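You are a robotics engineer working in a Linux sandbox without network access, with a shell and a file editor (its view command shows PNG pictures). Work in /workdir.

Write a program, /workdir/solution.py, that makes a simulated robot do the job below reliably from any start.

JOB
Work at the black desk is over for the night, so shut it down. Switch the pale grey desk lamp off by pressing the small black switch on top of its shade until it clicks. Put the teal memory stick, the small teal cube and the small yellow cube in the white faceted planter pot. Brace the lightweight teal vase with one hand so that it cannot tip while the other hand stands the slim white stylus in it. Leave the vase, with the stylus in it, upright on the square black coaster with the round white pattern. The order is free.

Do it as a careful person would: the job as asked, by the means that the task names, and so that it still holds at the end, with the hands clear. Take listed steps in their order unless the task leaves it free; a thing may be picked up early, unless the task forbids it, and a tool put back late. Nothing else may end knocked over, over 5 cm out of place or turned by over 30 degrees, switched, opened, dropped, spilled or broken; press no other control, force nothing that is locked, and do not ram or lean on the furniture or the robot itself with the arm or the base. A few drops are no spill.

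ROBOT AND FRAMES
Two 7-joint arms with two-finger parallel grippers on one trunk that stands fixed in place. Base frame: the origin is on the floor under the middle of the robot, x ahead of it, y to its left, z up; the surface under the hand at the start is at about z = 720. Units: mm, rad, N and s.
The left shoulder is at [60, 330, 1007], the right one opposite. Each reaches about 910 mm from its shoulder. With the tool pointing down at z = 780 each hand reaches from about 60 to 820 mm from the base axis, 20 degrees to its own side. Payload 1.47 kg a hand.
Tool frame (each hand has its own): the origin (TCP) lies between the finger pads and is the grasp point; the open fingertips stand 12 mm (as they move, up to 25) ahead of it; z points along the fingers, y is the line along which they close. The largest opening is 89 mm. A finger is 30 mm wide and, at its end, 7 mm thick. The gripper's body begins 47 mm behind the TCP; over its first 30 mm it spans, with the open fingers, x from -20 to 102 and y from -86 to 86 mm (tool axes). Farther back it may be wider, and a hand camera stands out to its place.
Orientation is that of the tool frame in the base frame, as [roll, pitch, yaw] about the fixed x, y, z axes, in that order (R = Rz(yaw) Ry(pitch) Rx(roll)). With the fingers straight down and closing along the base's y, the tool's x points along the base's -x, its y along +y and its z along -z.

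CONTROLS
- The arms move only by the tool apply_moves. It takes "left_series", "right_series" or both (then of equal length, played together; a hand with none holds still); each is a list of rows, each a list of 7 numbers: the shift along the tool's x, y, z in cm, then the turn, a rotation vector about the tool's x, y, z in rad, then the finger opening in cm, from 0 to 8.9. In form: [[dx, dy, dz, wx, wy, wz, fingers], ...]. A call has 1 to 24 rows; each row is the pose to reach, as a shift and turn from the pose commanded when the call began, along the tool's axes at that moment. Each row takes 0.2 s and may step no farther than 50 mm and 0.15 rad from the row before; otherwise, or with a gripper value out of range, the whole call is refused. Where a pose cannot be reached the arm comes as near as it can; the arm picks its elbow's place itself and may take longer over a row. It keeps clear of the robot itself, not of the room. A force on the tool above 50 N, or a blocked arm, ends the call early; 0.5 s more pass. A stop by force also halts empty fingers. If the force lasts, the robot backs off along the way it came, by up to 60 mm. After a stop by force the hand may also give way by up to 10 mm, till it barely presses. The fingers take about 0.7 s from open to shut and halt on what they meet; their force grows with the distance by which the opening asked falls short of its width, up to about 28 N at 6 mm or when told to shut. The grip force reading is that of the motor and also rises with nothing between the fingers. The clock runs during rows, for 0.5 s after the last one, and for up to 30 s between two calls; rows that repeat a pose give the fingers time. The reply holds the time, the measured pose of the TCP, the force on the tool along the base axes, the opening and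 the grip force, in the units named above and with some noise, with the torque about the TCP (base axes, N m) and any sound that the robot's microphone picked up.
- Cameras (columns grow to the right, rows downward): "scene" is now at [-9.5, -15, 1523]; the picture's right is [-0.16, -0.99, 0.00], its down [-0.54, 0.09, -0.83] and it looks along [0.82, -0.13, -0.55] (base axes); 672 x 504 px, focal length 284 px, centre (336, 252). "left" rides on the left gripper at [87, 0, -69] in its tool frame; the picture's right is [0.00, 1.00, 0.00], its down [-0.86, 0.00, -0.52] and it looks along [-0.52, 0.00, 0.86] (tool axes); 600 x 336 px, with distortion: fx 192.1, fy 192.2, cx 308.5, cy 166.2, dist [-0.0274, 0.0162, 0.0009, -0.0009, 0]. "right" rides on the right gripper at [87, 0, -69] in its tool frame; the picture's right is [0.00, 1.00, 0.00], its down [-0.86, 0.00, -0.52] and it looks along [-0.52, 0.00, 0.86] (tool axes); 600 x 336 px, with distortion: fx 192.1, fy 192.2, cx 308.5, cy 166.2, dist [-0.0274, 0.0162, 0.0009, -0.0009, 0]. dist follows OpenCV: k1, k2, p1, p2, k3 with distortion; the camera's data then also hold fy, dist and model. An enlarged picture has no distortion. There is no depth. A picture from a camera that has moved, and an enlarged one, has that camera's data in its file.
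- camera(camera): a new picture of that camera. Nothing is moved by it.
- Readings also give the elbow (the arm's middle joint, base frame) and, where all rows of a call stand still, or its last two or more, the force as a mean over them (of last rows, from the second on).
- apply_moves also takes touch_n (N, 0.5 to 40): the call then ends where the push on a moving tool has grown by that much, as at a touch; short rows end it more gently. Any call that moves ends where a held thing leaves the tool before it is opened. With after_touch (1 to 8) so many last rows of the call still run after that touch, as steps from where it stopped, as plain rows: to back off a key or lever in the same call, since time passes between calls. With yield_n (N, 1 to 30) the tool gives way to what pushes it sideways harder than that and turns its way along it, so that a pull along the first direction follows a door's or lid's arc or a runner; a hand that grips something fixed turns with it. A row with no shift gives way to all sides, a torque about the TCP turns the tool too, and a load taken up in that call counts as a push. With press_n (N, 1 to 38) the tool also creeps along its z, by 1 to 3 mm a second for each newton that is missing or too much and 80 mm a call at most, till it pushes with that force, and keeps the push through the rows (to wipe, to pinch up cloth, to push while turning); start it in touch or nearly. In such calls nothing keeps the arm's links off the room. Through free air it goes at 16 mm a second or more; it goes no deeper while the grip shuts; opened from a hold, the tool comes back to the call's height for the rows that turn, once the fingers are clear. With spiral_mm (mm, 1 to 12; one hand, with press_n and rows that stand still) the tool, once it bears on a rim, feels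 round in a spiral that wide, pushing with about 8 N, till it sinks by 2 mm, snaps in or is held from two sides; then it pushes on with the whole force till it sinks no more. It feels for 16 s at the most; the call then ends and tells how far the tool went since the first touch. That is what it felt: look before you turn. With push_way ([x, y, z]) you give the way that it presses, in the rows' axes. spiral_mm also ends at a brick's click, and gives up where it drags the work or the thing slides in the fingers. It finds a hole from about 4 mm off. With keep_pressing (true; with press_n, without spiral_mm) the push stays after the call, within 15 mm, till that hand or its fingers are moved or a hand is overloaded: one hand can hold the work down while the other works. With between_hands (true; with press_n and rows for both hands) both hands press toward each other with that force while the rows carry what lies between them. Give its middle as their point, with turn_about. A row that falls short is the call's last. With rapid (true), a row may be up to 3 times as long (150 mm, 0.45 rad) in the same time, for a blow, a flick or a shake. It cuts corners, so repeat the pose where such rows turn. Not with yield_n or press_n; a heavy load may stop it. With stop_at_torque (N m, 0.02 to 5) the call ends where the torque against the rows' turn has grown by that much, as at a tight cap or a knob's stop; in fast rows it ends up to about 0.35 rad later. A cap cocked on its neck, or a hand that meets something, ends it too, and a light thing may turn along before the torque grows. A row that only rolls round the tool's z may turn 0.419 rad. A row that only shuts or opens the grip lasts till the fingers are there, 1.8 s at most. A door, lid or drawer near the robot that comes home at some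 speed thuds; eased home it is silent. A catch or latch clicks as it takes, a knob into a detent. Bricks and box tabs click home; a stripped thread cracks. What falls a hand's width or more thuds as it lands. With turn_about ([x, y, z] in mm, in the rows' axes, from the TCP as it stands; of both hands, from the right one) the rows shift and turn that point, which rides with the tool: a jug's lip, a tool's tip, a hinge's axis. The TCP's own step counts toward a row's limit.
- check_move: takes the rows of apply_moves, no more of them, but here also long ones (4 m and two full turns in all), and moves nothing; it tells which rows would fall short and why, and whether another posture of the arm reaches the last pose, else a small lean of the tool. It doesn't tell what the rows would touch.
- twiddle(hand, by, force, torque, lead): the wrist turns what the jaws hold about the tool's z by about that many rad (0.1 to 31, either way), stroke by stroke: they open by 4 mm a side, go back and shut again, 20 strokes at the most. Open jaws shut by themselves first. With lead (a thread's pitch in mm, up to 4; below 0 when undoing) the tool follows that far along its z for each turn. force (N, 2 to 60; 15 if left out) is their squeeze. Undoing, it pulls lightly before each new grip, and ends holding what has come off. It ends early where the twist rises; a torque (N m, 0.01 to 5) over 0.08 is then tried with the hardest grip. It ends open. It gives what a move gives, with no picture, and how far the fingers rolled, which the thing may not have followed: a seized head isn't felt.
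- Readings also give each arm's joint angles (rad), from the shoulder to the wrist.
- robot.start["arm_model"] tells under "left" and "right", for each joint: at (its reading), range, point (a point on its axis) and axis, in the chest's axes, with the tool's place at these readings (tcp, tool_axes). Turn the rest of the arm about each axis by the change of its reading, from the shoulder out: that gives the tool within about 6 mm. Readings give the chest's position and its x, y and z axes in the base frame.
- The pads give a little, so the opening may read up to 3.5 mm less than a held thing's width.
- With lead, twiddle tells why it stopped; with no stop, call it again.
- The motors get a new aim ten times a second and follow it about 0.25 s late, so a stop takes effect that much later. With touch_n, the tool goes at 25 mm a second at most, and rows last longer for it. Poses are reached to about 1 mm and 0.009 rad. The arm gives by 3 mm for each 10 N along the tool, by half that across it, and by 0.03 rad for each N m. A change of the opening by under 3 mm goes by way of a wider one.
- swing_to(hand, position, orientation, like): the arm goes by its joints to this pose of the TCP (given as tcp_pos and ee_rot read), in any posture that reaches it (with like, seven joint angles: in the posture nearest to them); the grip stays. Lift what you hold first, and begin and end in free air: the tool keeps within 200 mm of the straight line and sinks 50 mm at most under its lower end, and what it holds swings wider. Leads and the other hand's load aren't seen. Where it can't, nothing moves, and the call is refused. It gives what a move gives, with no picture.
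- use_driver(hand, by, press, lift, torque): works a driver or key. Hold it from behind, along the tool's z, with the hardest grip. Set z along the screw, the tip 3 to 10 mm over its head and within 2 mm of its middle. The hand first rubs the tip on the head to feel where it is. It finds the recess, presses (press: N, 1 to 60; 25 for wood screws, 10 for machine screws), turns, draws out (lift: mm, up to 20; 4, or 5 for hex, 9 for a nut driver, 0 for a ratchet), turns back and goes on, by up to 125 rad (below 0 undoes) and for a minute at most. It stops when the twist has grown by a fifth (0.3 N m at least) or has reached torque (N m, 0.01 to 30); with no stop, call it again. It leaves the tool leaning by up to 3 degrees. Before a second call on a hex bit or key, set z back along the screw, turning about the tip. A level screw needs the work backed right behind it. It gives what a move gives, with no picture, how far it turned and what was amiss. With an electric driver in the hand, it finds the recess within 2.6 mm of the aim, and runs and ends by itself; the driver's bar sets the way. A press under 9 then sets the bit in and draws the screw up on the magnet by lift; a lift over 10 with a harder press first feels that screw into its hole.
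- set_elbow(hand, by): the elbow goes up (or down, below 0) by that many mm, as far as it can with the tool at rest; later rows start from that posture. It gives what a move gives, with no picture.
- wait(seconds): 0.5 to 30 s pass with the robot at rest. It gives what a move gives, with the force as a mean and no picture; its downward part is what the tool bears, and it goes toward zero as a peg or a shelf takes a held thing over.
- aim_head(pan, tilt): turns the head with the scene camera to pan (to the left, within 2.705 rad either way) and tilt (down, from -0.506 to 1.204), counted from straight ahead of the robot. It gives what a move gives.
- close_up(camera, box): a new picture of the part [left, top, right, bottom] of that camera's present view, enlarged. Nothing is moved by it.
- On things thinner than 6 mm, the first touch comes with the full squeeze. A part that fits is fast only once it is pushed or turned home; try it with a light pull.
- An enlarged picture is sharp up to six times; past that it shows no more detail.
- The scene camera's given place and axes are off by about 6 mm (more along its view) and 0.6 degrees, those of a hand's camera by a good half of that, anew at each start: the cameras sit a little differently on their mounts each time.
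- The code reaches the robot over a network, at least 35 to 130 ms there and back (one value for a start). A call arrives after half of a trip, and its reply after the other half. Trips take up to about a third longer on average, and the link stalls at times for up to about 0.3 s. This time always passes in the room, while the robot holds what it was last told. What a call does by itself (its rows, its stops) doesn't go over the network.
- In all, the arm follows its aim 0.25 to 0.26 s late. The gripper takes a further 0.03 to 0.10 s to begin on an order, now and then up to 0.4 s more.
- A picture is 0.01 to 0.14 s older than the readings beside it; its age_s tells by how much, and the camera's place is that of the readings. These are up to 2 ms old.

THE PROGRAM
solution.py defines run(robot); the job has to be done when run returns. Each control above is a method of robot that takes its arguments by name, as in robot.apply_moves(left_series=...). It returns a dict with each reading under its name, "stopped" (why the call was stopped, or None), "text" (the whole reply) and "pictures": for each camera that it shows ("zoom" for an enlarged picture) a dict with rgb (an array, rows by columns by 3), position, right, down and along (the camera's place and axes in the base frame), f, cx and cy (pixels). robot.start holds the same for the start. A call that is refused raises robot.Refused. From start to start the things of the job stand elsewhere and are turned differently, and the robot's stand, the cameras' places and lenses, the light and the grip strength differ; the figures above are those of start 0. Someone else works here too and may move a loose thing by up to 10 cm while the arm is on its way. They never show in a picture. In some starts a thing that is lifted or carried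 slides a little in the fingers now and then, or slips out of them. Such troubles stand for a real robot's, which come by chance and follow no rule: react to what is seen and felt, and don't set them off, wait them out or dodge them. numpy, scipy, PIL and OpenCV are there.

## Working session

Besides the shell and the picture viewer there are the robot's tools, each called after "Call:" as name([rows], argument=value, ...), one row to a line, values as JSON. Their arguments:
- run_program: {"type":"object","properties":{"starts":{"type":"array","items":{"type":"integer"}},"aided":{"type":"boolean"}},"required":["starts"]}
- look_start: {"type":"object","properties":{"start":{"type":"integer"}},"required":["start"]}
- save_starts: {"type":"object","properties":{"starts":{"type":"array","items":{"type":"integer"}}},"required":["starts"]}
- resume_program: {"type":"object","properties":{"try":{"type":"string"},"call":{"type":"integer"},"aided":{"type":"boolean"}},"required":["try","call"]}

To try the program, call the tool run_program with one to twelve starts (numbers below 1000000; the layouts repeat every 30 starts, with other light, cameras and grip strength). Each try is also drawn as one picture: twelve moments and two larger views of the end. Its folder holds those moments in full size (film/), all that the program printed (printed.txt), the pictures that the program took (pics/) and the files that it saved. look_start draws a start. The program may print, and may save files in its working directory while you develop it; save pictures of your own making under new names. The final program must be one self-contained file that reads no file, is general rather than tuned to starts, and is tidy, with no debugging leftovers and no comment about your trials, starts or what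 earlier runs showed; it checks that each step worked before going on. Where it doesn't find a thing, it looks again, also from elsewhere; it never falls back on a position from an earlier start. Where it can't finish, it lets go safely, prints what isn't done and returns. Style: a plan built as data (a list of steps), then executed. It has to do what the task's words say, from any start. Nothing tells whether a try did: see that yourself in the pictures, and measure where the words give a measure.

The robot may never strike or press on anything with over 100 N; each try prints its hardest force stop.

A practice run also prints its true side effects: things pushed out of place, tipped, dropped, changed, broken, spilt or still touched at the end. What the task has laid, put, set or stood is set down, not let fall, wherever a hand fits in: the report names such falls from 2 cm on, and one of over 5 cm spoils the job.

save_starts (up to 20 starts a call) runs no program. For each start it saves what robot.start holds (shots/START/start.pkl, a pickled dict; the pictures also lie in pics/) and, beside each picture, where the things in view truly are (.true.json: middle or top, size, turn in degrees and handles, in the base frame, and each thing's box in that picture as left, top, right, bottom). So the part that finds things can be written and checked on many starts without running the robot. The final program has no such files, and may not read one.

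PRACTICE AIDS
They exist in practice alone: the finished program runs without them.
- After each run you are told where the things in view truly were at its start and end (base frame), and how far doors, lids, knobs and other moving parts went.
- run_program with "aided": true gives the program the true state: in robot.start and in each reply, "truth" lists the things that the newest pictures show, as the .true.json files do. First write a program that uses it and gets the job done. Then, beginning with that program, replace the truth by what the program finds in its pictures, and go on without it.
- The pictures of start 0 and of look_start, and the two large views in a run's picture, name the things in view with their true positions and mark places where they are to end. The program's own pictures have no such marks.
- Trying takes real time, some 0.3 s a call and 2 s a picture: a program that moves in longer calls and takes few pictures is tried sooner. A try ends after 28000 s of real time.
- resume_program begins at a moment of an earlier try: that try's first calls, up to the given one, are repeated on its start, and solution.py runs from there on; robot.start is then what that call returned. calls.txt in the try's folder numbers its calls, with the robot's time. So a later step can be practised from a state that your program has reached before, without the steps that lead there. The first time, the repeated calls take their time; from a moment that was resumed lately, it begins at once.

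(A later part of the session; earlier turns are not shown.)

```bash
cd /workdir; cat src/60_skills.py
```

```text
# ---------------------------------------------------------------- handling

# How a small thing is pinched: the width between the fingers, how high their tips stay and how the hand is turned
# to the thing; then how far from the thing's middle and at what lean (degrees) it may be done, best first.
Pinch = namedtuple("Pinch", "width above turn asides leans")
PINCHES = {
    "teal cube": Pinch(CUBE_EDGE, 10.0, 0, (0,), (0, -12, 12, -24, 24, -36, 36)),
    "yellow cube": Pinch(CUBE_EDGE, 10.0, 0, (0,), (0, -12, 12, -24, 24, -36, 36)),
    "memory stick": Pinch(18.0, 0.0, 0, (0, -7, 7), (0, -10, 10, -20, 20)),
    "stylus": Pinch(2 * STYLUS_RADIUS, 0.0, 0, (61,), (-12, 0, -20)),
}
# Pinches that only serve to bring a thing out of a tight spot.
MAKESHIFT_PINCHES = {
    "memory stick": [Pinch(53.0, 0.0, 90, (0, -6, 6, -11, 11), (0, -12, 12, -24, 24, -36, 36)),
                     Pinch(18.0, 0.0, 0, (14, -14, 21, -21), (0, -12, 12, -24, 24))],
    "stylus": [Pinch(2 * STYLUS_RADIUS, 0.0, 0, (0, -30, 30, -55, 55), (0, -15, 15, -30, 30, -45, 45))],
}
VESSELS = {"teal cube": "planter", "yellow cube": "planter", "memory stick": "planter", "stylus": "vase"}
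PAD_HALF = 15.0
CARRY_GRIP, BRACE_GRIP, CARRY_HEIGHT = 66.0, 92.0, 18.0
FACINGS = np.radians(np.arange(-180, 180, 20))
VASE_BALLS = np.array([(0, 0, z, r) for z, r in ((45, 45), (78, 37), (105, 26), (135, 20), (155, 22))]
                      + [(*point, 12) for point in hoops([(12, 24)], 8)])
Team = namedtuple("Team", "cost foot left way")


def way_to_vase(tool):
    """The open fingers come in where the vase is slim, and then sink round its belly."""
    high = shifted(tool, 22 * UP)
    return [backed(high, 70), high, tool]


def best_of_each(options, now=None):
    """The best option for each way, best first; postures far from `now` count as a little worse."""
    if now is not None:
        options = [option._replace(cost=option.cost + 0.25 * effort(option.postures[0], now)) for option in options]
    best = {}
    for option in sorted(options, key=cost_of):
        best.setdefault(option.index, option)
    return list(best.values())


class Worker(Watcher):
    """The handling that the job is made of. Anything that goes amiss raises Setback."""

    def approach(self, hand, name, plan, space, opening=None, still_good=lambda way: True):
        """Goes to the start of the best way to a thing, and looks at the thing again from there.

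        plan(thing) gives the ways and their costs, space() where to judge them. Gives the way, fitted to the look."""
        for _ in range(5):
            before = self.things[name]
            ways, costs = plan(before)
            planned = np.array(ways[self.reach(hand, ways, costs, space())])
            if opening:
                self.grip(hand, opening)
            way = self.spot(hand, name).change_since(before) @ planned
            distance, angle = span(planned[1], way[1])
            near = distance < 3 and angle < 0.06 or distance < 18 and angle < 0.25 and self.fits(hand, space(), way)
            if near and still_good(way):
                return way
        raise Setback(f"the {name} is never where it was last seen")

    def feel_to(self, hand, goal, pace=2.5):
        """Creeps towards the goal and stops at a touch; tells whether it touched."""
        stopped = self.glide(hand, goal, pace=pace, touch_n=3.0)["stopped"]
        self.check_hold(hand)
        return bool(stopped)

    def take(self, hand, name, least, most):
        """Shuts the fingers on a thing whose width has to lie between least and most."""
        width = self.grip(hand, 0)
        if self.readings["stopped"] or not least < width < most:
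            raise Setback(f"the {hand} fingers missed the {name}")
        frame = np.linalg.inv(self.tool(hand)) @ self.things[name].frame
        frame[1, 3] = 0.0
        self.held[hand] = Hold(name, frame, max(0.3 * width, 5))

    def check_hold(self, hand):
        if self.held[hand] and self.width(hand) < self.held[hand].least:
            raise Setback(f"the {self.held[hand].name} slipped out of the {hand} hand")

    def let_go(self, hand, spare):
        self.grip(hand, self.width(hand) + spare)
        self.held[hand] = self.loads[hand] = None

    def draw_back(self, hand, by=70.0):
        """Takes the open hand back the way its fingers point, or as near to that as there is room for."""
        tool, space = self.tool(hand), self.space(hand, without=self.things)
        goals = [shifted(backed(tool, share * by), up * UP) for share in (1, 0.7, 0.4) for up in (15, 0, 30)]
        ways = np.array([blend(tool, goal, (0, 0.5, 1)) for goal in goals])
        gap, strain, _ = space.rate(np.tile(self.joints(hand), (len(ways), 1)), ways)
        self.glide(hand, goals[np.argmin(tightness(gap, strain) + 0.3 * np.arange(len(ways)))], pace=15)

    def park(self, hand):
        """Takes the hand up and out of the head's view of the work."""
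        side, work = (1 if hand == "left" else -1), self.space(hand, TRAVEL_OPENING)
        work.soft, work.give = [rod(self.head.position, point, 5) for point in carry(self.desk_frame, WORK_AREA)], 72.0
        if work.clearance(self.joints(hand)[None])[0] < 25 or self.tool(hand)[2, 3] < 1000:
            self.reach(hand, [[grasp(np.array([x, side * y, z]), facing, lean)]
                              for x, y, z in ((330, 330, 1230), (330, 330, 1050), (200, 500, 1280), (150, 650, 1280))
                              for facing in FACINGS[::2] for lean in (-0.6, 0.0, 0.6)], work=work)

    def park_left(self):
        try:
            self.park("left")
        except NoRoom:
            self.park("right")
            self.park("left")

    def take_stock(self):
        """Clears the head's view and finds where everything is now."""
        self.park_left()
        self.park("right")
        self.survey()
        self.at_rest = True

    def search(self, *names):
        """Looks for things whose places are not known, with the head and then the right hand; gives those not found."""
        missing = lambda: [name for name in names if name not in self.things and name not in self.stowed]
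        if missing() and not self.at_rest:
            self.take_stock()
        for point in carry(self.desk_frame, SEARCH_POINTS):
            if missing():
                with contextlib.suppress(NoRoom):
                    self.reach("right", [[grasp(point, facing, lean, 210)] for facing in FACINGS for lean in (-0.3, 0, 0.3, 0.6)])
                    self.scan("right", missing())
        return missing()

    def need(self, *names):
        missing = self.search(*names)
        if missing:
            raise Setback("not to be found: " + ", ".join(missing))

    def recover(self):
        """After a setback: puts down what the hands hold, takes them clear, and looks afresh."""
        for hand in ("right", "left"):
            hold = self.held[hand]
            if hold and self.width(hand) > hold.least and hand == "right":
                self.put_vase_aside() if hold.name == "vase" else self.put_aside()
                continue
            vessel = hold and self.things.get(VESSELS.get(hold.name))
            if vessel and apart(self.tool(hand)[:3, 3], vessel.foot) < 90:
                self.offered.add(hold.name)
            if self.tool(hand)[2, 3] < DESK_Z + 200:
                self.let_go(hand, 8 if self.tool(hand)[2, 2] < -0.75 else WIDE_OPEN)
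                self.draw_back(hand)
            self.held[hand] = self.loads[hand] = None
        self.take_stock()

    # ---- the lamp

    def switch_lamp_off(self):
        switch, axis = self.find_switch(), self.desk_frame[:3, :3] @ SWITCH_AXIS
        ways = []
        for facing in math.atan2(axis[1], axis[0]) + np.radians([-40, -30, -20, -10, 0, 10]):
            along = unit(heading(facing) - axis * (heading(facing) @ axis))
            axes = np.column_stack([-axis, np.cross(axis, along), along]) @ about((0, 1, 0), radians(-4))
            on_it = pose(axes, switch - axes @ (-PAD_HALF, 0, 16))
            ways.append([shifted(on_it, -30 * axis), shifted(on_it, -7 * axis), shifted(on_it, 9 * axis)])
        clear, near, deep = ways[self.reach("right", ways, work=self.space("right", 1.0, without=["lamp cap"]))]
        self.grip("right", 0)
        before = self.lamp_glow()
        self.move("right", near, pace=10)
        for force in (2.5, 2.0, 2.0):
            reply = self.glide("right", deep, pace=0.8, touch_n=force)
            if "click" in reply["text"] or not reply["stopped"]:
                break
        self.glide("right", shifted(self.tool("right"), -10 * axis), pace=3)
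        self.move("right", clear, pace=10)
        if self.lamp_glow() > before * (0.97 if "click" in reply["text"] else 0.85):
            raise Setback("the lamp's light has not gone out")
        self.lamp_off = True

    def find_switch(self):
        """Sights the switch with the right hand's camera from two sides."""
        guess, sightings = carry(self.desk_frame, SWITCH_PLACE), []
        ahead = math.atan2(self.desk_frame[1, 0], self.desk_frame[0, 0])
        for facing, distance in ((-15, 120), (30, 85), (-25, 85), (10, 70)):
            self.reach("right", [[grasp(guess, ahead + radians(facing + turn), radians(lean), distance)]
                                 for turn in (-8, 0, 8) for lean in (80, 85, 90)])
            sightings += self.sight_switch(self.look("right"))
            switch = meeting_point(sightings)
            if switch is not None:
                self.align_desk(switch)
                return switch
        raise Setback("the lamp's switch is not to be seen")

    # ---- small things

    def lead_gap(self, tool, width, opening):
        """How far the lead stays from the fingers, and from the space between them, as they close on this width."""
        tip, half = tip_reach(width), opening / 2 + 7
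        jaws = block((-PAD_HALF, PAD_HALF), (-half, half), (tip - 45, tip)).moved(tool)
        return jaws.distance(beads(2, *self.lead[::3])[:, :3]).min() - LEAD_RADIUS

    def finger_room(self, name, width, tool):
        """The widest fair opening for a pinch at this pose, and the gap that it leaves to the thing's neighbours."""
        near = [solid for other, thing in self.things.items() if other != name for solid in thing.solids()]
        for spare in (18, 13, 9, 6):
            balls = finger_balls(width + spare)
            gap = min(*gap_to(near, carry(tool, balls[:, :3])) - balls[:, 3], self.lead_gap(tool, width, width + spare))
            if gap > 2:
                break
        return width + spare, gap

    def slide_out(self, thing, grip):
        """The shift that draws a flat thing, held at `grip`, out from under the lead; none if it lies free."""
        solid, = thing.solids()
        if solid.half[2] > 8 or solid.distance(beads(2, *self.lead[::3])[:, :3]).min() > 0:
            return np.zeros(3)
        crossing, across = self.lead[solid.distance(self.lead).argmin()], self.desk_frame[:3, 1]
        away = across * np.sign((grip - crossing) @ across)
        return away * ((crossing - solid.middle) @ away + np.abs(away @ solid.rotation) @ solid.half + 15)

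    def pinch_ways(self, thing, pinch, shun_lead=False):
        """Ways to look at a thing, pinch it and lift it, and their costs."""
        sides, ways, costs = KINDS[thing.name].sides, [], []
        others = [solid for name, other in self.things.items() if name not in (thing.name, "coaster") for solid in other.solids()]
        spine = carry(thing.frame, np.linspace(-1, 1, 9)[:, None] * (KINDS[thing.name].solids[0].half[0], 0, 0) + 5 * UP)
        for side, aside, lean in itertools.product(range(sides), pinch.asides, np.radians(pinch.leans)):
            facing = thing.yaw + radians(pinch.turn) + side * 2 * math.pi / sides
            tip = thing.foot + aside * heading(facing) + UP * (pinch.above + PAD_HALF * abs(math.sin(lean)))
            tool = grasp(tip, facing, lean, tip_reach(pinch.width))
            opening, gap = self.finger_room(thing.name, pinch.width, tool)
            if shun_lead and self.lead_gap(tool, pinch.width, opening) < 1:
                continue
            slide = self.slide_out(thing, tip)
            swept = gap_to(others, spine + np.linspace(0, 1, 6)[:, None, None] * slide).min() if slide.any() else 99
            bump = gap_to(self.in_room(UNEVEN), tip) < 18 and not pinch.above
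            ways.append([backed(tool, 75), backed(tool, 30), tool, shifted(tool, slide + 6 * UP), shifted(tool, slide + 35 * UP)])
            costs.append(5 * abs(lean - radians(pinch.leans[0])) + 0.4 * pinch.asides.index(aside)
                         + (pinch.width + 18 - opening) / 8 + max(2 - gap, 0) + 1.5 * bump
                         + np.linalg.norm(slide) / 40 + max(12 - swept, 0))
        if not ways:
            raise NoRoom(f"the lead is in the way at the {thing.name}")
        return ways, costs

    def pinch_space(self, pinch, without=()):
        flat = [name for name in self.things if name not in ("planter", "vase")]
        return self.space("right", pinch.width + 14, without=[*flat, *without])

    def pick(self, name, pinch, shun_lead):
        """Pinches a small thing with the right hand and lifts it."""
        self.openings["right"] = min(pinch.width + 18, TRAVEL_OPENING)
        _, above, tool, drawn, lifted = self.approach(
            "right", name, lambda thing: self.pinch_ways(thing, pinch, shun_lead), lambda: self.pinch_space(pinch),
            still_good=lambda way: not shun_lead or self.lead_gap(way[2], pinch.width, pinch.width + 6) > -0.5)
        self.openings["right"], _ = self.finger_room(name, pinch.width, tool)
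        self.move("right", above, backed(tool, 16), pace=15)
        if self.feel_to("right", tool if pinch.above else shifted(tool, -2 * UP)):
            if self.tool("right")[2, 3] > tool[2, 3] + 11 - pinch.above / 2:
                raise Setback(f"the fingers came down on something beside the {name}")
            self.glide("right", shifted(self.tool("right"), 1.2 * UP))
        self.take("right", name, min(pinch.width / 2, 5), pinch.width + min(0.3 * pinch.width, 8))
        solid = KINDS[name].solids[0].moved(self.held["right"].frame)
        reach = solid.rotation[:, 0] * (solid.half[0] - solid.half[1])
        self.loads["right"] = beads(solid.half[1] + 1, solid.middle - reach, solid.middle + reach)
        del self.things[name]
        self.move("right", shifted(tool, 6 * UP), drawn, lifted, pace=10)
        self.check_hold("right")

    def fetch(self, name):
        """Picks a small thing up properly, first bringing it into the open if there is no room for that."""
        for shun_lead, pinch in itertools.product((True, False), (PINCHES[name], *MAKESHIFT_PINCHES.get(name, ()))):
            try:
                self.pick(name, pinch, shun_lead)
            except NoRoom:
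                continue
            if pinch is not PINCHES[name]:
                self.put_aside()
                self.pick(name, PINCHES[name], True)
< truncated lines 274-346 >
...eep, shift), pace=2.8)
            top = carry(self.tool("right") @ self.held["right"].frame, 2 * KINDS[name].solids[0].middle)
            if top[2] < DESK_Z + PLANTER_HEIGHT + 2:
                break
            self.move("right", over, pace=10)
        else:
            raise Setback(f"the {name} does not go into the planter")
        self.let_go("right", 7)
        self.offered.add(name)
        self.move("right", shifted(over, shift), backed(over, 8), view, pace=12)

    # ---- the vase

    def vase_paths(self, start, goal):
        """The best few paths for the vase's foot, low over the desk and round whatever is there, with their costs."""
        bends = carry(self.desk_frame, [(x, y, DESK_Z) for x in range(45, 400, 35) for y in range(45, 440, 35)])
        bends = np.vstack([(start + goal) / 2, bends])
        legs = np.stack([np.linalg.norm(bends - end, axis=1) for end in (start, goal)]) + 1e-6
        shares, first = np.linspace(0, 1, 17)[:, None, None], (legs[0] / legs.sum(0))[:, None]
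        tracks = np.swapaxes(start + (bends - start) * np.minimum(shares / first, 1)
                             + (goal - bends) * np.maximum((shares - first) / (1 - first), 0), 0, 1)
        heights = np.repeat([CARRY_HEIGHT, 35, 80], len(tracks))
        paths = np.tile(tracks, (3, 1, 1)) + heights[:, None, None] * UP
        balls = paths[:, 1:-1, None] + VASE_BALLS[:, :3]
        gaps = np.minimum(gap_to(self.obstacles(without=["vase"]), balls), self.gap_to_lead(balls) + 4) - VASE_BALLS[:, 3]
        gaps = gaps.min(2)
        costs = (tightness(np.maximum(gaps + 10, 0)).mean(1) + np.maximum(-gaps.min(1), 0) / 2 + heights / 18
                 + np.tile(legs.sum(0), 3) / 200)
        chosen = []
        for k in np.argsort(costs)[:60]:
            if all(np.abs(paths[k] - paths[other]).max() > 30 for other in chosen):
                chosen.append(k)
        return [(costs[k], paths[k, ::2]) for k in chosen[:3]]

    def vase_space(self):
        return self.space("right", WIDE_OPEN, without=["vase"])

    def carry_ways(self, vase, goal):
        """Whole ways to take the vase, carry it upright to the goal and leave it there."""
        grips, ends = list(itertools.product(FACINGS, np.radians((54, 66, 80)))), []
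        for foot in (vase.foot, goal):
            ways = [way_to_vase(grasp(foot + UP * CARRY_GRIP, facing, lean, 3)) for facing, lean in grips]
            ends.append(best_of_each(self.vase_space().rank(self.joints("right"), ways)))
        pairs = [(a.cost + b.cost + 0.6 * abs(turn), grips[a.index], turn) for a, b in itertools.product(*ends)
                 for turn in [wrapped(grips[b.index][0] - grips[a.index][0])] if grips[a.index][1] == grips[b.index][1]]
        pairs = sorted(pairs, key=lambda pair: pair[0])[:40]
        ways, costs = [], []
        for (cost, path), (_, (facing, lean), turn) in itertools.product(self.vase_paths(vase.foot, goal), pairs):
            facings = facing + turn * np.r_[0, np.linspace(0, 1, len(path)), 1]
            tools = [grasp(foot + UP * CARRY_GRIP, f, lean, 3) for foot, f in zip([vase.foot, *path, goal], facings)]
            ways.append([*way_to_vase(tools[0]), *tools[1:-1], *way_to_vase(tools[-1])[::-1]])
            costs.append(cost + 0.3 * abs(turn) + 1.0 * (lean < radians(60)))
        if not ways:
            raise NoRoom("the right arm has no room to carry the vase")
        return ways, costs

    def carry_vase(self, goal, onto=None):
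        """Carries the vase with the right hand to the goal, which is looked at on the way if it is a thing."""
        _, high, tool, *path, down, _, _ = self.approach(
            "right", "vase", lambda vase: self.carry_ways(vase, goal), self.vase_space, WIDE_OPEN)
        self.move("right", backed(high, 45), high, pace=14)
        self.move("right", tool, pace=6)
        self.take("right", "vase", 72, 87)
        foot = self.held["right"].frame[:3, 3]
        self.bear_vase(path[:1], pace=8)
        if onto:
            far = max(sum(apart(carry(step, foot), goal) > 105 for step in path), 1)
            self.bear_vase(path[1:far])
            self.things["vase"] = Thing("vase", carry(self.tool("right"), foot))
            if not self.glance("right", onto):
                self.take_in(self.look_closely(goal + hoops([(0, 180)])), [onto], goal, STRAY)
            path, seen = path[far - 1:], self.things[onto].foot
            if apart(seen, goal) > 20:
                raise Setback(f"the {onto} is not where it was")
            goal = at_height(seen, goal[2])
        miss = at_height(goal - carry(down, foot), 0)
        self.bear_vase([shifted(step, miss * (k + 1) / len(path)) for k, step in enumerate(path)])
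        self.set_vase_down(shifted(down, miss))

    def bear_vase(self, steps, pace=22.0):
        """Moves with the vase in hand, and makes sure on the way that it has not sunk in the fingers."""
        for k in range(0, len(steps), 3):
            self.move("right", *steps[k:k + 3], pace=pace)
            if self.width("right") < 76:
                raise Setback("the vase slides in the fingers")

    def set_vase_down(self, tool):
        """Lowers the vase at this tool pose till it stands, lets go and draws back."""
        self.feel_to("right", shifted(tool, -6 * UP), pace=2.0)
        foot = (self.tool("right") @ self.held["right"].frame)[:3, 3]
        self.things["vase"] = Thing("vase", at_height(foot, DESK_Z))
        self.let_go("right", WIDE_OPEN)
        clear, high, _ = way_to_vase(self.tool("right"))
        self.glide("right", high, clear, pace=10)

    def put_vase_aside(self):
        """Sets the vase down on the nearest free piece of desk that the hand can go straight to."""
        tool = self.tool("right")
        foot = at_height((tool @ self.held["right"].frame)[:3, 3], DESK_Z)
        spots = foot + np.array([r * heading(a) for r in (0, 15, 30, 50, 75, 100) for a in FACINGS[::2]])
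        room = gap_to(self.obstacles(without=["vase"]), spots)
        inside = carry(np.linalg.inv(self.desk_frame), spots)[:, :2].min(1)
        ways = np.array([[tool, shifted(tool, (spot - foot) / 2), shifted(tool, spot - foot)] for spot in spots])
        gap, _, _ = self.vase_space().rate(np.tile(self.joints("right"), (len(ways), 1)), ways)
        k = np.argmin(np.linalg.norm(spots - foot, axis=1) + 5 * np.maximum(45 - np.minimum(room, inside), 0)
                      + 10 * np.maximum(4 - gap, 0))
        self.glide("right", ways[k, -1], pace=15)
        self.set_vase_down(at_level(ways[k, -1], DESK_Z + CARRY_GRIP))

    def put_vase_on_coaster(self):
        self.need("vase", "coaster")
        self.carry_vase(at_height(self.things["coaster"].foot, DESK_Z + COASTER_HEIGHT), onto="coaster")
        self.take_stock()
        self.need("vase", "coaster")
        if not self.vase_on_coaster():
            raise Setback("the vase does not stand on the middle of the coaster")

    def vase_on_coaster(self):
        return {"vase", "coaster"} <= set(self.things) and apart(self.things["vase"].foot, self.things["coaster"].foot) < 18

    # ---- the stylus

    def brace_ways(self, foot):
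        tools = [grasp(foot + UP * BRACE_GRIP, facing, lean, 3)
                 for facing in np.radians(np.arange(-120, 20, 20)) for lean in np.radians([78, 88])]
        return [[backed(tool, 75), tool] for tool in tools]

    def standing_ways(self, foot, lean, tip):
        """Ways to lower a stylus, whose tip is at `tip` in the tool frame, from over the vase to its floor."""
        ways = []
        for facing in FACINGS:
            axes = tool_axes(facing, lean)
            down = pose(axes, foot + 3 * UP - axes @ tip)
            ways.append([shifted(down, UP * (VASE_HEIGHT + 25)), shifted(down, UP * 70), backed(down, 35), down])
        return ways

    def standing_space(self, left_at=None):
        space = self.space("right", 30.0, without=["vase", "stylus"], other_at=left_at)
        space.load = None
        return space

    def teams(self, feet, costs, lean, tip):
        """Ways for the left hand to brace the vase at one of the places while the right lowers the stylus.

        Gives them best first, one for each way of the right hand; the left camera sees how the stylus hangs."""
        ways = {"left": np.array([self.brace_ways(foot) for foot in feet]),
                "right": np.array([self.standing_ways(foot, lean, tip) for foot in feet])}
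        spaces = {"left": self.space("left", WIDE_OPEN, ["vase", "stylus"], [self.arms["right"].home]),
                  "right": self.standing_space([self.arms["left"].home])}
        options = [best_of_each(spaces[hand].rank(self.joints(hand), np.concatenate(ways[hand])), self.joints(hand))
                   for hand in ("left", "right")]
        pairs, teams = [], {}
        for left, right in itertools.product(*options):
            (place, i), (right_place, j) = divmod(left.index, ways["left"].shape[1]), divmod(right.index, len(FACINGS))
            way = ways["right"][right_place, j]
            if place == right_place and abs(way[0, :3, 1] @ ways["left"][place, i, 0, :3, 2]) > 0.55:
                pairs.append((Team(costs[place] + left.cost + right.cost, feet[place], left, way), right))
        for team, right in sorted(pairs, key=lambda pair: pair[0].cost)[:200]:
            gap = ball_gaps(*self.arms["left"].balls(team.left.postures[[0, 1, 1, 1]], WIDE_OPEN),
                            *self.arms["right"].balls(right.postures, 30.0)).min()
            team = team._replace(cost=team.cost + tightness(gap))
            if gap > LEAST_GAP and (right.index not in teams or team.cost < teams[right.index].cost):
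                teams[right.index] = team
        if not teams:
            raise NoRoom("the hands have no room to work together at the vase")
        return sorted(teams.values(), key=cost_of)

    def bring_vase_to_hand(self):
        """Moves the vase, unless both hands can work well where it stands and it leaves room to take the stylus."""
        here, pinch = self.things["vase"].foot, PINCHES["stylus"]
        feet = np.vstack([here, self.free_spots(62, without=["vase"])])
        costs = np.array([3.0 * (apart(foot, here) > 0) + apart(foot, here) / 300 for foot in feet])
        beyond_lead = (feet - self.lead[0]) @ self.desk_frame[:3, 1] > 0
        costs += 4.0 * beyond_lead * (costs > 0)
        picks = best_of_each(self.pinch_space(pinch, ["vase"]).rank(
            self.joints("right"), *self.pinch_ways(self.things["stylus"], pinch)))
        if picks:
            middles, radii = self.arms["right"].balls(np.array([pick.postures[2] for pick in picks]), TRAVEL_OPENING)
            for k, foot in enumerate(feet):
                gaps = (gap_to(Thing("vase", foot).solids(), middles) - radii).min(1)
                costs[k] += min(np.min([pick.cost - picks[0].cost for pick in picks] + tightness(gaps - 8)), 8)
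        lean = radians(pinch.leans[0])
        tip = tool_axes(0, lean).T @ (-STYLUS_HALF - pinch.asides[0], 0, 0) + (0, 0, tip_reach(pinch.width))
        teams = self.teams(feet, costs, math.pi / 2 + lean, tip)
        for foot in list(dict.fromkeys(tuple(team.foot) for team in teams))[:4]:
            if apart(foot, here) == 0:
                return
            with contextlib.suppress(NoRoom):
                return self.carry_vase(np.array(foot))
        raise NoRoom("the vase cannot be brought to where both hands reach it")

    def hold_stylus_over_vase(self, lean, tip):
        """Brings the stylus over the vase in a posture that leaves the left hand room; gives the way down."""
        for team in self.teams([self.things["vase"].foot], [0.0], lean, tip)[:4]:
            with contextlib.suppress(NoRoom):
                self.reach("right", [team.way], work=self.standing_space(team.left.postures))
                return team.way
        raise NoRoom("the right arm cannot bring the stylus over the vase")

    def brace_vase(self, way):
        """Takes hold of the vase with the left hand, clear of the right arm on its way down."""
        postures = self.standing_space().rate(self.joints("right")[None], np.array([way]))[2][0]

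        def plan(vase):
            ways = self.brace_ways(vase.foot)
            return ways, [20 * max(0.55 - abs(way[0, :3, 1] @ start[:3, 2]), 0) for start, _ in ways]

        _, brace = self.approach("left", "vase", plan, lambda: self.space("left", WIDE_OPEN, ["vase"], postures), WIDE_OPEN)
        self.move("left", backed(brace, 50), brace, pace=14)
        self.take("left", "vase", 50, 82)

    def stand_stylus(self):
        """Stands the stylus in the vase with the right hand while the left braces the vase."""
        self.need("stylus", "vase")
        self.bring_vase_to_hand()
        self.fetch("stylus")
        frame = self.held["right"].frame
        down = frame[:3, 0] * -np.sign(frame[0, 0])
        tip, lean = carry(frame, STYLUS_RADIUS * UP) + STYLUS_HALF * down, math.acos(down[2])
        way = self.hold_stylus_over_vase(lean, tip)
        self.brace_vase(way)
        if apart(self.things["vase"].foot, carry(way[0], tip)) > 22:
            ways = self.standing_ways(self.things["vase"].foot, lean, tip)
            costs = [20 * max(0.55 - abs(way[0][:3, 1] @ self.tool("left")[:3, 2]), 0) for way in ways]
            self.reach("right", ways, costs, self.standing_space())
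        self.lower_stylus(tip, down)
        self.let_go("right", 20)
        self.offered.add("stylus")
        self.glide("right", backed(self.tool("right"), 35), pace=12)
        self.let_go("left", WIDE_OPEN)
        self.glide("left", backed(self.tool("left"), 75), pace=15)
        if not self.seen_in_vase(self.look("left")):
            raise Setback("the stylus is not to be seen in the vase")
        self.stowed.add("stylus")
        self.park_left()

    def lower_stylus(self, tip, down):
        """Aims the stylus at the vase's mouth by the left camera, and lowers it to the vase's floor."""
        offsets = itertools.cycle((0, 6, -6))
        for _ in range(6):
            self.check_hold("right")
            mouth, tip, down = self.sight_stylus(tip, down)
            tool = self.tool("right")
            over = shifted(tool, mouth + 14 * UP - carry(tool, tip))
            if apart(carry(tool, tip), mouth) > 12:
                self.move("right", shifted(over, 12 * UP), pace=8)
                continue
            over = shifted(over, next(offsets) * at_height(self.tool("left")[:3, 2], 0))
            self.move("right", over, pace=8)
            if not self.feel_to("right", shifted(over, -34 * UP), pace=3.0):
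                break
            self.move("right", shifted(over, 12 * UP), pace=8)
        else:
            raise Setback("the stylus does not find the vase's mouth")
        floor = shifted(over, -UP * (VASE_HEIGHT + 14))
        if not self.feel_to("right", shifted(floor, 14 * UP), pace=5.0):
            self.feel_to("right", shifted(floor, -5 * UP), pace=1.5)
```

```bash
cd /workdir; cat src/70_plan.py; cat dev/p_log.py dev/p_cmp.py dev/p_truth.py build.sh off.sh dev/lg.sh
```

```text
# ---------------------------------------------------------------- the plan

# Each step: its words, the skill and what it is given, and how to tell that the step is done.
Step = namedtuple("Step", "words skill arguments done")
PLAN = [
    Step("switch the lamp off", "switch_lamp_off", (), lambda worker: worker.lamp_off),
    Step("put the teal cube in the planter", "stow", ("teal cube",), lambda worker: "teal cube" in worker.stowed),
    Step("put the yellow cube in the planter", "stow", ("yellow cube",), lambda worker: "yellow cube" in worker.stowed),
    Step("put the memory stick in the planter", "stow", ("memory stick",), lambda worker: "memory stick" in worker.stowed),
    Step("stand the stylus in the braced vase", "stand_stylus", (), lambda worker: "stylus" in worker.stowed),
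    Step("leave the vase on the coaster", "put_vase_on_coaster", (), Worker.vase_on_coaster),
    Step("take the hands clear and look the desk over", "take_stock", (), lambda worker: worker.at_rest),
]
ROUNDS, GOES_AT_A_STEP = 3, 3


def attempt(action, *arguments):
    """Runs the action, and gives the setback that it met, if any."""
    try:
        action(*arguments)
    except Setback as setback:
        print(f"Setback: {setback}.")
        return setback
    return None


def carry_out(worker, step):
    """Has a few goes at a step. Where room is short, the hand may push the hanging lead a little farther aside."""
    worker.lead_give = LEAD_GIVE
    for _ in range(GOES_AT_A_STEP):
        if step.done(worker):
            return
        setback = attempt(getattr(worker, step.skill), *step.arguments)
        if isinstance(setback, NoRoom):
            worker.lead_give += LEAD_GIVE
        for _ in range(GOES_AT_A_STEP):
            setback = setback and attempt(worker.recover)


def run(robot):
    worker = Worker(robot)
    if not attempt(worker.get_ready):
        for _ in range(ROUNDS):
            for step in PLAN:
                carry_out(worker, step)
    left_over = [step.words for step in PLAN if not step.done(worker)]
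    print("Not done: " + "; ".join(left_over) + "." if left_over else "The desk is shut down.")


# ---- logging (practice only)
import time as _time, json as _json
_call0=Body.call
def _call(self,name,**k):
    t=_time.time(); think=t-getattr(self,'_t',t)
    try: r=_call0(self,name,**k)
    except Setback as e:
        print('   !',e); raise
    self.n=getattr(self,'n',0)+1; self._t=_time.time()
    h=k.get('hand') or ('left' if 'left_series' in k else 'right')
    std=('time','left_','right_','chest','head pan',"right joints allow","left joints allow","stopped in")
    extra=[l[:100] for l in r['text'].split('\n') if l and not l.startswith(std)]
    if name in('swing_to','apply_moves','wait','set_elbow'):
        print(f"  [{self.n}] t={r.get('time')} ({think:.0f}+{_time.time()-t:.0f}s) {name[:5]} {h[0]}{len(k.get(h+'_series',[]))} {np.round(r[h+'_tcp_pos'],1).tolist()} F={r.get(h+'_mean force',r[h+'_ft_force'])} w={r[h+'_opening']} q={np.round(r[h+'_joint angles'],1).tolist()}", (r['stopped'] or '')[:110], extra or '')
    else:
        self.pic=getattr(self,'pic',0)+bool(r.get('pictures'))
        print(f"  [{self.n}] {name} {k.get('camera','')} pic {self.pic}")
    seen={}
    for t in r.get('truth',[]):
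        if t['name'] in ('memory stick','printed planter','printed vase','stylus','coaster','test cube'):
            key=t['name']+('2' if t['name'] in seen else ''); seen[key]=t['centre']
    was=getattr(self,'_was',{})
    if 'test cube2' not in seen: seen.pop('test cube',None)
    held=[x.name for x in getattr(self,'held',{}).values() if x]
    for key,c in seen.items():
        if key in was and math.dist(c,was[key])>2.5 and not any(n.split()[-1] in key for n in held): print('      MOVED',key,was[key],'->',c)
    self._was={**was,**seen}
    return r
Body.call=_call
def _note(self,*what):
    keep={kk:(v.tolist() if hasattr(v,'tolist') else v) for kk,v in self.readings.items() if kk not in('pictures','arm_model','text')}
    keep.update(what=what,pic=getattr(self,'pic',0),desk=self.desk_frame.tolist(),cubes=getattr(self,'_cubes',None),stowed=sorted(self.stowed),
        things={n:[*t.foot,t.yaw] for n,t in self.things.items()},held={h:x and [x.name,x.frame.tolist()] for h,x in self.held.items()})
    open('state.jsonl','a').write(_json.dumps(keep)+'\n')
Body.note=_note
_fol=Body.follow
def _follow(self,hand,leg):
    r=_fol(self,hand,leg); d=np.abs(self.joints(hand)-leg.posture).max()
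    if d>.1: print('       posture off by %.2f'%d)
    return r
Body.follow=_follow
for _n in ('switch_lamp_off','stow','pick','carry_vase','stand_stylus','lower_stylus','park','put_aside','put_vase_aside','recover','brace_vase'):
    if hasattr(Worker,_n):
        def _w(self,*a,_f=getattr(Worker,_n),_n=_n,**k):
            print('==',_n,*[np.round(x) if isinstance(x,np.ndarray) and x.ndim==1 else x if isinstance(x,str) else '' for x in a]); return _f(self,*a,**k)
        setattr(Worker,_n,_w)
import builtins as _b, io as _io
def print(*a,**k):
    s=_io.StringIO(); _b.print(*a,**k,file=s); s=s.getvalue()
    if 'FAKE' in globals() or s.startswith(('Setback','Not done','The desk')): _b.print(s[:4000 if 'FAKE' in globals() else 130].rstrip('\n'))
    if 'FAKE' not in globals(): open('log.txt','a').write(s)

# ---- perception against truth (practice only)
_TN={'memory stick':'memory stick','planter':'printed planter','vase':'printed vase','stylus':'stylus','coaster':'coaster','teal cube':'test cube','yellow cube':'test cube'}
def _err(self,thing):
    c=[t for t in self.readings.get('truth',[]) if t['name']==_TN[thing.name]]
    s=f"{thing.name} {thing.foot[:2].round().tolist()} {math.degrees(thing.yaw):.0f}"
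    if not c: return s
    t=min(c,key=lambda t:apart(t['centre'],thing.foot)); d=(thing.foot-t['centre'])[:2]
    return s+f" err {d.round(1).tolist()} {math.degrees(wrapped(thing.yaw-radians(t['yaw']),2*math.pi/KINDS[thing.name].sides)):.0f}"+(' BAD' if np.linalg.norm(d)>14 else '')
def _wrap(name,tell):
    f=getattr(Watcher,name)
    def w(self,*a,**k):
        r=f(self,*a,**k); print('    >>',name,tell(self,r,*a)); self.note(name,*[x if isinstance(x,str) else x.tolist() for x in a if isinstance(x,(str,np.ndarray))]); return r
    setattr(Watcher,name,w)
def _leadtxt(self): return 'lead y '+str((carry(np.linalg.inv(self.desk_frame),self.lead)[::8,1]-LEAD[::8,1]).round().tolist())
def _tr(self,*names): return [(t['name'],t['centre'],t.get('tilt')) for t in self.readings.get('truth',[]) if t['name'] in names]
_wrap('find_desk',lambda s,r:(s.desk_frame[:3,3].round(1),round(math.degrees(math.atan2(s.desk_frame[1,0],s.desk_frame[0,0])),1)))
_wrap('align_desk',lambda s,r,p:(p.round(1),s.desk_frame[:3,3].round(1),s.camera_errors['scene'].round(1),[t for t in s.readings.get('truth',[]) if 'switch' in t['name']]))
_wrap('calibrate',lambda s,r,h:s.camera_errors[h].round(1))
_wrap('sight_switch',lambda s,r,v:len(r))
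_wrap('lamp_glow',lambda s,r:round(float(r),3))
_wrap('survey',lambda s,r:'; '.join(_err(s,t) for t in s.things.values())+f' stowed {sorted(s.stowed)} '+_leadtxt(s))
_wrap('scan',lambda s,r,*a:'; '.join(_err(s,t) for t in s.things.values()))
_wrap('glance',lambda s,r,h,n:(_err(s,r) if r else n+' NOT SEEN')+(' '+_leadtxt(s) if n not in BULKY else ''))
_wrap('seen_in_planter',lambda s,r,n:(r,_tr(s,_TN[n],'printed planter')))
_wrap('seek_covered_coaster',lambda s,r,v,l:'coaster' in s.things)
_wrap('seen_in_vase',lambda s,r,h:(r,_tr(s,'stylus','printed vase')))
_wrap('sight_stylus',lambda s,r,t,d:(r[0].round(1),'tip',t.round(1),r[1].round(1),'down',d.round(2),r[2].round(2),'middle',carry(s.tool('right'),r[1]-STYLUS_HALF*r[2]).round(1),_tr(s,'stylus','printed vase')))
_seek0=Watcher.seek
def _seek(self,view,name,*a,**k):
    r=_seek0(self,view,name,*a,**k); print(f'       seek {name} {r[0]:.2f}',end=''); return r
Watcher.seek=_seek

# ---- truth-backed sight (practice only)
import sys as _sys
_TN={'memory stick':'memory stick','printed planter':'planter','printed vase':'vase','stylus':'stylus','coaster':'coaster'}
def _truth(self):
    out={}; cubes=[t for t in self.readings.get('truth',[]) if t['name']=='test cube']
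    for t in self.readings.get('truth',[]):
        if t['name'] in _TN: out[_TN[t['name']]]=t
    if not hasattr(self,'_cubes'):
        v=self.head; y=[]
        for t in cubes:
            u,w=v.pixels(t['centre']).astype(int); c=v.rgb[w-5:w+6,u-5:u+6]; y.append((c[...,0]-c[...,1]).mean())
        self._cubes=['teal cube','yellow cube'] if y[0]<y[1] else ['yellow cube','teal cube']; print('cubes',self._cubes)
    if len(cubes)==2: out.update(zip(self._cubes,cubes))
    self._last={**getattr(self,'_last',{}),**out}
    return self._last
def _thing(self,name):
    t=_truth(self)[name]; return Thing(name,at_height(t['centre'],DESK_Z),radians(t['yaw']))
def _glance(self,hand,name):
    self.call('camera',camera=hand); self.note('spot',hand,name)
    for n in ('vase','planter',name):
        if n in self.things and not (self.held['right'] and self.held['right'].name==n): self.things[n]=_thing(self,n)
    return self.things[name]
def _survey(self):
    pts=carry(self.desk_frame,np.vstack([WORK_AREA,WORK_AREA+UP*60]))
    self.call('close_up',camera='scene',box=self.head.box(pts)); self.note('survey')
    T=_truth(self); self.things={}
    for n in KINDS:
        if n in T:
            home={'stylus':'vase'}.get(n,'planter')
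            if n in PINCHES and apart(T[n]['centre'],T[home]['centre'])<35: self.stowed.add(n); self.offered.add(n)
            else: self.things[n]=_thing(self,n); self.stowed.discard(n); self.offered.discard(n)
def _desk(self):
    T={t['name']:t for t in self.readings['truth']}; _truth(self)
    if 'masking tape roll' in T:
        t=T['masking tape roll']; R=about(UP,radians(t['yaw']+90)); self.desk_frame=pose(R,t['centre']-R@[525,-615,1080])@pose(np.eye(3),[280,-395,0])
    else: self.desk_frame=pose(np.eye(3),[280,-595,0])
    self.move_desk(self.desk_frame); self.lead=self.lead+self.desk_frame[:3,1]*1.5
    print('desk',self.desk_frame[:3,3])
def _sight_switch(self,guess):
    p=carry(self.tool('right'),(87,0,-69)); return [(p,unit(carry(self.desk_frame,SWITCH_PLACE)-p))]
def _glow(self):
    self.call('camera',camera='right'); self.note('glow'); self._g=getattr(self,'_g',1)*0.5; return self._g
def _seen_in(self,name):
    self.call('camera',camera='right'); self.note('inplanter',name); T=_truth(self); print('    ',T[name],T['planter']['centre']); return apart(T[name]['centre'],T['planter']['centre'])<32
def _seen_vase(self,view):
    self.note('invase'); T=_truth(self); print('    ',T['stylus'],T['vase']); return apart(T['stylus']['centre'],T['vase']['centre'])<20
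def _sight_stylus(self,tip,down):
    self.call('camera',camera='left'); self.note('hanging',tip.tolist(),down.tolist()); T=_truth(self)
    c=carry(np.linalg.inv(self.tool('right')),T['stylus']['centre']); c[1]=0
    grip=tip-down*(STYLUS_HALF+PINCHES['stylus'].asides[0]); d=unit(c-grip); t=c+d*STYLUS_HALF
    print('    ',T['stylus'],'tip',tip.round(1),'->',t.round(1))
    return at_height(T['vase']['centre'],DESK_Z+VASE_HEIGHT),t,d
def _slide(self):
    h=self.held['right']; c=carry(np.linalg.inv(self.tool('right')),_truth(self)[h.name]['centre']); m=carry(h.frame,KINDS[h.name].solids[0].middle)
    print('     in hand',c.round(1),'thought',m.round(1),_truth(self)[h.name]['tilt']); return (c-m)[0] if h.name=='memory stick' else 0.0
Watcher.glance=_glance; Watcher.calibrate=lambda *a:None; Watcher.survey=_survey; Watcher.find_desk=_desk; Watcher.sight_switch=_sight_switch; Watcher.align_desk=lambda s,p:None
Watcher.lamp_glow=_glow; Watcher.seen_in_planter=_seen_in; Watcher.seen_in_vase=_seen_vase; Watcher.sight_stylus=_sight_stylus; Watcher.slide_in_hand=_slide

Watcher.scan=lambda self,hand,names:_survey(self)
#!/bin/bash
# usage: build.sh [dev files appended]
cd /workdir; cat src/*.py "$@" > solution.py; python3 -c "import ast;ast.parse(open('solution.py').read())" && wc -l solution.py
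#!/bin/bash
# offline plan check on two cores: off.sh starts...
cd /workdir; export OMP_NUM_THREADS=1 OPENBLAS_NUM_THREADS=1; A=(); B=(); k=0
for s in "$@"; do if (( k++ % 2 )); then A+=($s); else B+=($s); fi; done
python3 -W ignore dev/offline.py "${A[@]}" > /tmp/a.txt 2>&1 & python3 -W ignore dev/offline.py "${B[@]}" > /tmp/b.txt 2>&1; wait
cat /tmp/a.txt /tmp/b.txt | sort -n | cut -c1-330
#!/bin/bash
# brief log: lg.sh run [all]
f=/workdir/runs/$1/log.txt; [ -f $f ] || f=/workdir/runs/$1/printed.txt
if [ -n "$2" ]; then grep -v "MOVED stylus" $f | sed -e 's/ q=\[[^]]*\]//; s/stopped in row \([0-9]*\) (\(right\|left\) hand): the force on the tool changed by as much.*/TOUCH \1/; s/np.True_/T/; s/np.False_/F/; s/array//g' | cut -c1-${3:-200}
else grep -v "MOVED stylus\|apply [lr]\|== park\| pic [0-9]" $f | sed -e 's/       seek//g; s/np.True_/T/; s/np.False_/F/; s/array//g; s/printed //g; s/memory //g; s/\.0\([],]\)/\1/g; s/ lead y .*//' | cut -c1-420; fi
```

```bash
cd /workdir; sed -n 268,350p src/60_skills.py; cat dev/w3.py dev/data.py dev/sub.py dev/pics.py; ls runs | tail -20; ls dev
```

```text
                self.pick(name, pinch, shun_lead)
            except NoRoom:
                continue
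            if pinch is not PINCHES[name]:
                self.put_aside()
                self.pick(name, PINCHES[name], True)
            return
        raise NoRoom(f"the right hand has no room to take the {name}")

    def free_spots(self, radius, without=()):
        """Even places on the desk, near the robot, with so much room round them."""
        spots = carry(self.desk_frame, [(x, y, DESK_Z) for x in range(55, 270, 35) for y in range(75, 400, 35)])
        return spots[(gap_to(self.obstacles(without), spots) > radius) & (self.gap_to_bumps(spots) > 36)]

    def gap_to_bumps(self, points):
        return np.minimum(gap_to(self.in_room(UNEVEN), points), self.gap_to_lead(points))

    def gap_to_lead(self, points):
        return spatial.KDTree(self.lead).query(points)[0] - LEAD_RADIUS

    def put_aside(self):
        """Lays the small thing that the right hand holds on a free part of the desk."""
        name, frame, _ = self.held["right"]
        if name == "stylus" and self.tool("right")[2, 2] > -0.75:
            self.glide("right", at_level(self.tool("right"), DESK_Z + VASE_HEIGHT + 175), pace=15)
        ends = np.linspace(-1, 1, 5)[:, None] * (KINDS[name].solids[0].half[0], 0, 0)
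        obstacles, places, costs = self.obstacles(), [], []
        for spot, yaw in itertools.product(self.free_spots(35), FACINGS[::2]):
            place = Thing(name, spot, yaw)
            room = min(gap_to(obstacles, carry(place.frame, ends)).min(), self.gap_to_bumps(carry(place.frame, ends)).min() + 10)
            if room > 30 and carry(np.linalg.inv(self.desk_frame) @ place.frame, ends)[:, :2].min() > 30:
                places.append(place)
                costs.append(max(110 - room, 0) / 25)
        if not places:
            raise NoRoom(f"there is no free place for the {name}")
        order = np.argsort(costs)[:120]
        tools = [places[k].frame @ np.linalg.inv(frame) for k in order]
        ways = [[shifted(tool, 45 * UP), shifted(tool, 2 * UP), backed(tool, 60)] for tool in tools]
        k = self.reach("right", ways, np.array(costs)[order], self.space("right", self.width("right") + 14))
        self.move("right", shifted(tools[k], 25 * UP), pace=15)
        self.feel_to("right", shifted(tools[k], -3 * UP))
        self.things[name] = places[order[k]]
        self.let_go("right", 12)
        self.move("right", backed(self.tool("right"), 60), pace=15)

    def planter_ways(self, planter):
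        """The held thing's ways into the planter: from a look at it, over the mouth, down as far as fingers go."""
        hold, ways, costs = self.held["right"], [], []
        middle = carry(hold.frame, KINDS[hold.name].solids[0].middle)
        held_lean = math.asin(hold.frame[0, 2])
        for facing, lean in itertools.product(FACINGS, np.radians([0, -7, 7, -14, 14, -22, 22])):
            axes, depth = tool_axes(facing, lean), 45 - 30 * abs(lean)
            inside = pose(axes, planter.foot + UP * (PLANTER_HEIGHT - 6) - axes @ (middle[0], 0, tip_reach(20)))
            over = backed(inside, 28 + 25 * abs(lean))
            ways.append([shifted(over, 14 * UP - 30 * heading(facing)), over, backed(inside, 6 - depth)])
            costs.append(6 * abs(lean) + 2 * abs(lean - held_lean))
        return ways, costs

    def stow(self, name):
        """Puts a small thing in the planter; one that has left the hand there already is only looked at."""
        self.need("planter", "vase")
        if name in self.offered and self.search(name):
            mouth = self.things["planter"].foot + UP * PLANTER_HEIGHT
            self.reach("right", [[grasp(mouth, facing, lean, 75)] for facing in FACINGS for lean in (0, 0.3)])
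        else:
            self.need(name)
            self.fetch(name)
            self.lower_into_planter(name)
        if not self.seen_in_planter(name):
            raise Setback(f"the {name} is not to be seen in the planter")
        self.stowed.add(name)

    def lower_into_planter(self, name):
        space = lambda: self.space("right", self.width("right") + 8, without=["planter"])
        for offset in (0, 6, -6):
            view, over, deep = self.approach("right", "planter", self.planter_ways, space)
            shift = offset * over[:3, 0]
            self.move("right", shifted(over, shift), pace=15)
            self.feel_to("right", shifted(deep, shift), pace=2.8)
            top = carry(self.tool("right") @ self.held["right"].frame, 2 * KINDS[name].solids[0].middle)
            if top[2] < DESK_Z + PLANTER_HEIGHT + 2:
                break
            self.move("right", over, pace=10)
"replay the Watcher on saved pictures"
from data import *
S=load_src('55'); globals().update(S)
def watcher(n):
    s=int(n['run'].split('start')[1]); st=pickle.load(open(f'/workdir/shots/{s%30}/start.pkl','rb'))
    class R: start=st
    w=Watcher(R); w.readings.update({k:v for k,v in n.items() if k.startswith(('left','right'))}); w.move_desk(n['true_desk']); w.stowed=set(n['stowed']); w.offered=set(n['stowed'])
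    w.things={k:Thing(k,v[:3],v[3]) for k,v in n['things'].items()}
    w.look=w.look_closely=lambda *a: View(loadpic(n['file'])); return w
def err(n,name,th):
    t=n['T'].get(name); return f"{name.replace('memory ','')[:6]}({th.foot[0]-t['centre'][0]:.0f},{th.foot[1]-t['centre'][1]:.0f})" if t else name+'?'
seek0=Watcher.seek; SC=[]
def seek(self,v,name,*a):
    r=seek0(self,v,name,*a); SC.append(f"{name.replace('memory ','')[:3]}{r[0]:.2f}"+('' if r[1] else '-')); return r
Watcher.seek=seek
if __name__=='__main__':
 kinds=sys.argv[1:]
 for run in runs():
  for n in notes(run):
    k=n['what'][0]
    if k not in kinds: continue
    w=watcher(n); t0=time.time(); SC.clear(); out=''
    if k=='switch':
        l=w.sight_switch(w.look()); g=carry(n['true_desk'],SWITCH_PLACE); out=[(p+d*((g-p)@d)-g).round(1) for p,d in l]
    if k=='glow': out=w.lamp_glow()
    if k=='survey': w.survey(); out=' '.join(err(n,a,b) for a,b in w.things.items())+f' stowed {len(w.stowed)}/{len(n["stowed"])}'
    if k=='spot':
        if n['what'][2] not in w.things: continue
        old=dict(w.things); th=w.glance(*n['what'][1:]); out=(err(n,n['what'][2],th) if th else 'NONE '+n['what'][2])+' '+' '.join('moved '+err(n,a,b) for a,b in w.things.items() if b is not old[a])
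    if k=='inplanter': out={a:w.seen_in_planter(a) for a in('teal cube','yellow cube')},n['what'][1]
    if k=='invase': out=w.seen_in_vase(w.look())
    if k=='hanging':
        m,tip,down=w.sight_stylus(np.array(n['what'][1]),np.array(n['what'][2])); out=(m-n['T']['vase']['centre']).round(1),(carry(w.tool('right'),tip)-n['T']['stylus']['centre']).round(1),(tip-n['what'][1]).round(1),(down-n['what'][2]).round(3)
    print(n['tag'][4:],f'{time.time()-t0:.1f}s',out,' '.join(SC))
"the saved pictures with truth"
import sys,os,glob,time; sys.path.insert(0,'/workdir/dev')
from util import *
def load_src(upto='99'):
    S={}; exec(compile(''.join(open(f).read() for f in sorted(glob.glob('/workdir/src/*.py')) if os.path.basename(f)[:2]<=upto),'src','exec'),S); return S
TN={'memory stick':'memory stick','printed planter':'planter','printed vase':'vase','stylus':'stylus','coaster':'coaster'}
def named(truth,cubes):
    out={TN[t['name']]:t for t in truth if t['name'] in TN}; c=[t for t in truth if t['name']=='test cube']
    if len(c)==2 and cubes: out.update(zip(cubes,c))
    return out
def notes(run):
    pics=[f for f in sorted(glob.glob(f'/workdir/runs/{run}/pics/*.png')) if '/000_' not in f]; s=int(run.split('start')[1])
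    a,t=stand(s); desk=np.eye(4); desk[:3,:3]=Rz(a); desk[:3,3]=t+Rz(a)@[280,-395,0]; cubes=None
    for l in open(f'/workdir/runs/{run}/state.jsonl'):
        n=json.loads(l); n['file']=pics[n['pic']-1]; n['true_desk']=desk; n['T']=named(n.get('truth',[]),n.get('cubes')); n['run']=run; n['tag']=run+'/'+os.path.basename(n['file'])[:-4]; yield n
def runs(): return [os.path.basename(os.path.dirname(f)) for f in sorted(glob.glob('/workdir/runs/*/state.jsonl')) if os.path.basename(os.path.dirname(f))>='008']
def draw(S,view,marks,frame,im,col=(255,0,255),k=1):
    for m in marks:
        on,_=S['outlines'](view.pixels(S['carry'](frame,m.corners))[None],48)
        for p in on[0]: cv2.circle(im,tuple(np.clip((p+.5)*k-.5,-999,9999).round().astype(int)),0 if k<3 else 1,col,-1)
def tool_of(n,h):
    from scipy.spatial.transform import Rotation
    T=np.eye(4); T[:3,:3]=Rotation.from_euler('xyz',n[h+'_ee_rot']).as_matrix(); T[:3,3]=n[h+'_tcp_pos']; return T
def sub(p,*pairs):
    p='/workdir/'+p; s=open(p).read()
    for a,b in zip(pairs[::2],pairs[1::2]):
        assert s.count(a)==1,(p,a,s.count(a)); s=s.replace(a,b)
    open(p,'w').write(s)
def between(p,a,b,new):
    p='/workdir/'+p; s=open(p).read(); assert s.count(a)==1,(a,s.count(a)); i=s.index(a); j=s.index(b,i+1) if b else len(s)
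    open(p,'w').write(s[:i]+new+s[j:])
"montage of program pictures: pics.py out run:picnumber ..."
import cv2,numpy as np,glob,sys
ims=[]
for a in sys.argv[2:]:
    r,c=a.split(':'); r=sorted(glob.glob(f'/workdir/runs/*_start{r}' if r.isdigit() else '/workdir/runs/'+r))[-1]
    f=[f for f in sorted(glob.glob(r+'/pics/*.png')) if '/000_' not in f][int(c)-1]; im=cv2.imread(f)
    im=cv2.copyMakeBorder(cv2.resize(im,(448,336)),0,0,0,152,0) if im.shape[0]>336 else im
    cv2.putText(im,a,(3,14),0,.5,(0,255,255)); ims.append(im)
if len(ims)%2: ims.append(ims[0]*0)
cv2.imwrite(sys.argv[1],np.vstack([np.hstack(ims[k:k+2]) for k in range(0,len(ims),2)]))
009_start0
010_start31
010_start47
010_start59
011_start0
012_start31
012_start4
012_start7
013_start62
013_start63
013_start64
013_start65
013_start68
013_start74
013_start77
013_start78
013_start80
013_start83
013_start86
013_start89
c4.py
cc2.py
data.py
fake.py
k0.py
k1.py
lg.sh
links.py
near.py
o30.py
offline.py
p1.py
p2.py
p3.py
p4.py
p_cmp.py
p_log.py
p_truth.py
pics.py
post.py
sub.py
util.py
v1.py
v2.py
v3.py
v4.py
v5.py
w1.py
w2.py
w3.py
w4.py
w5.py
w6.py
why.py
```

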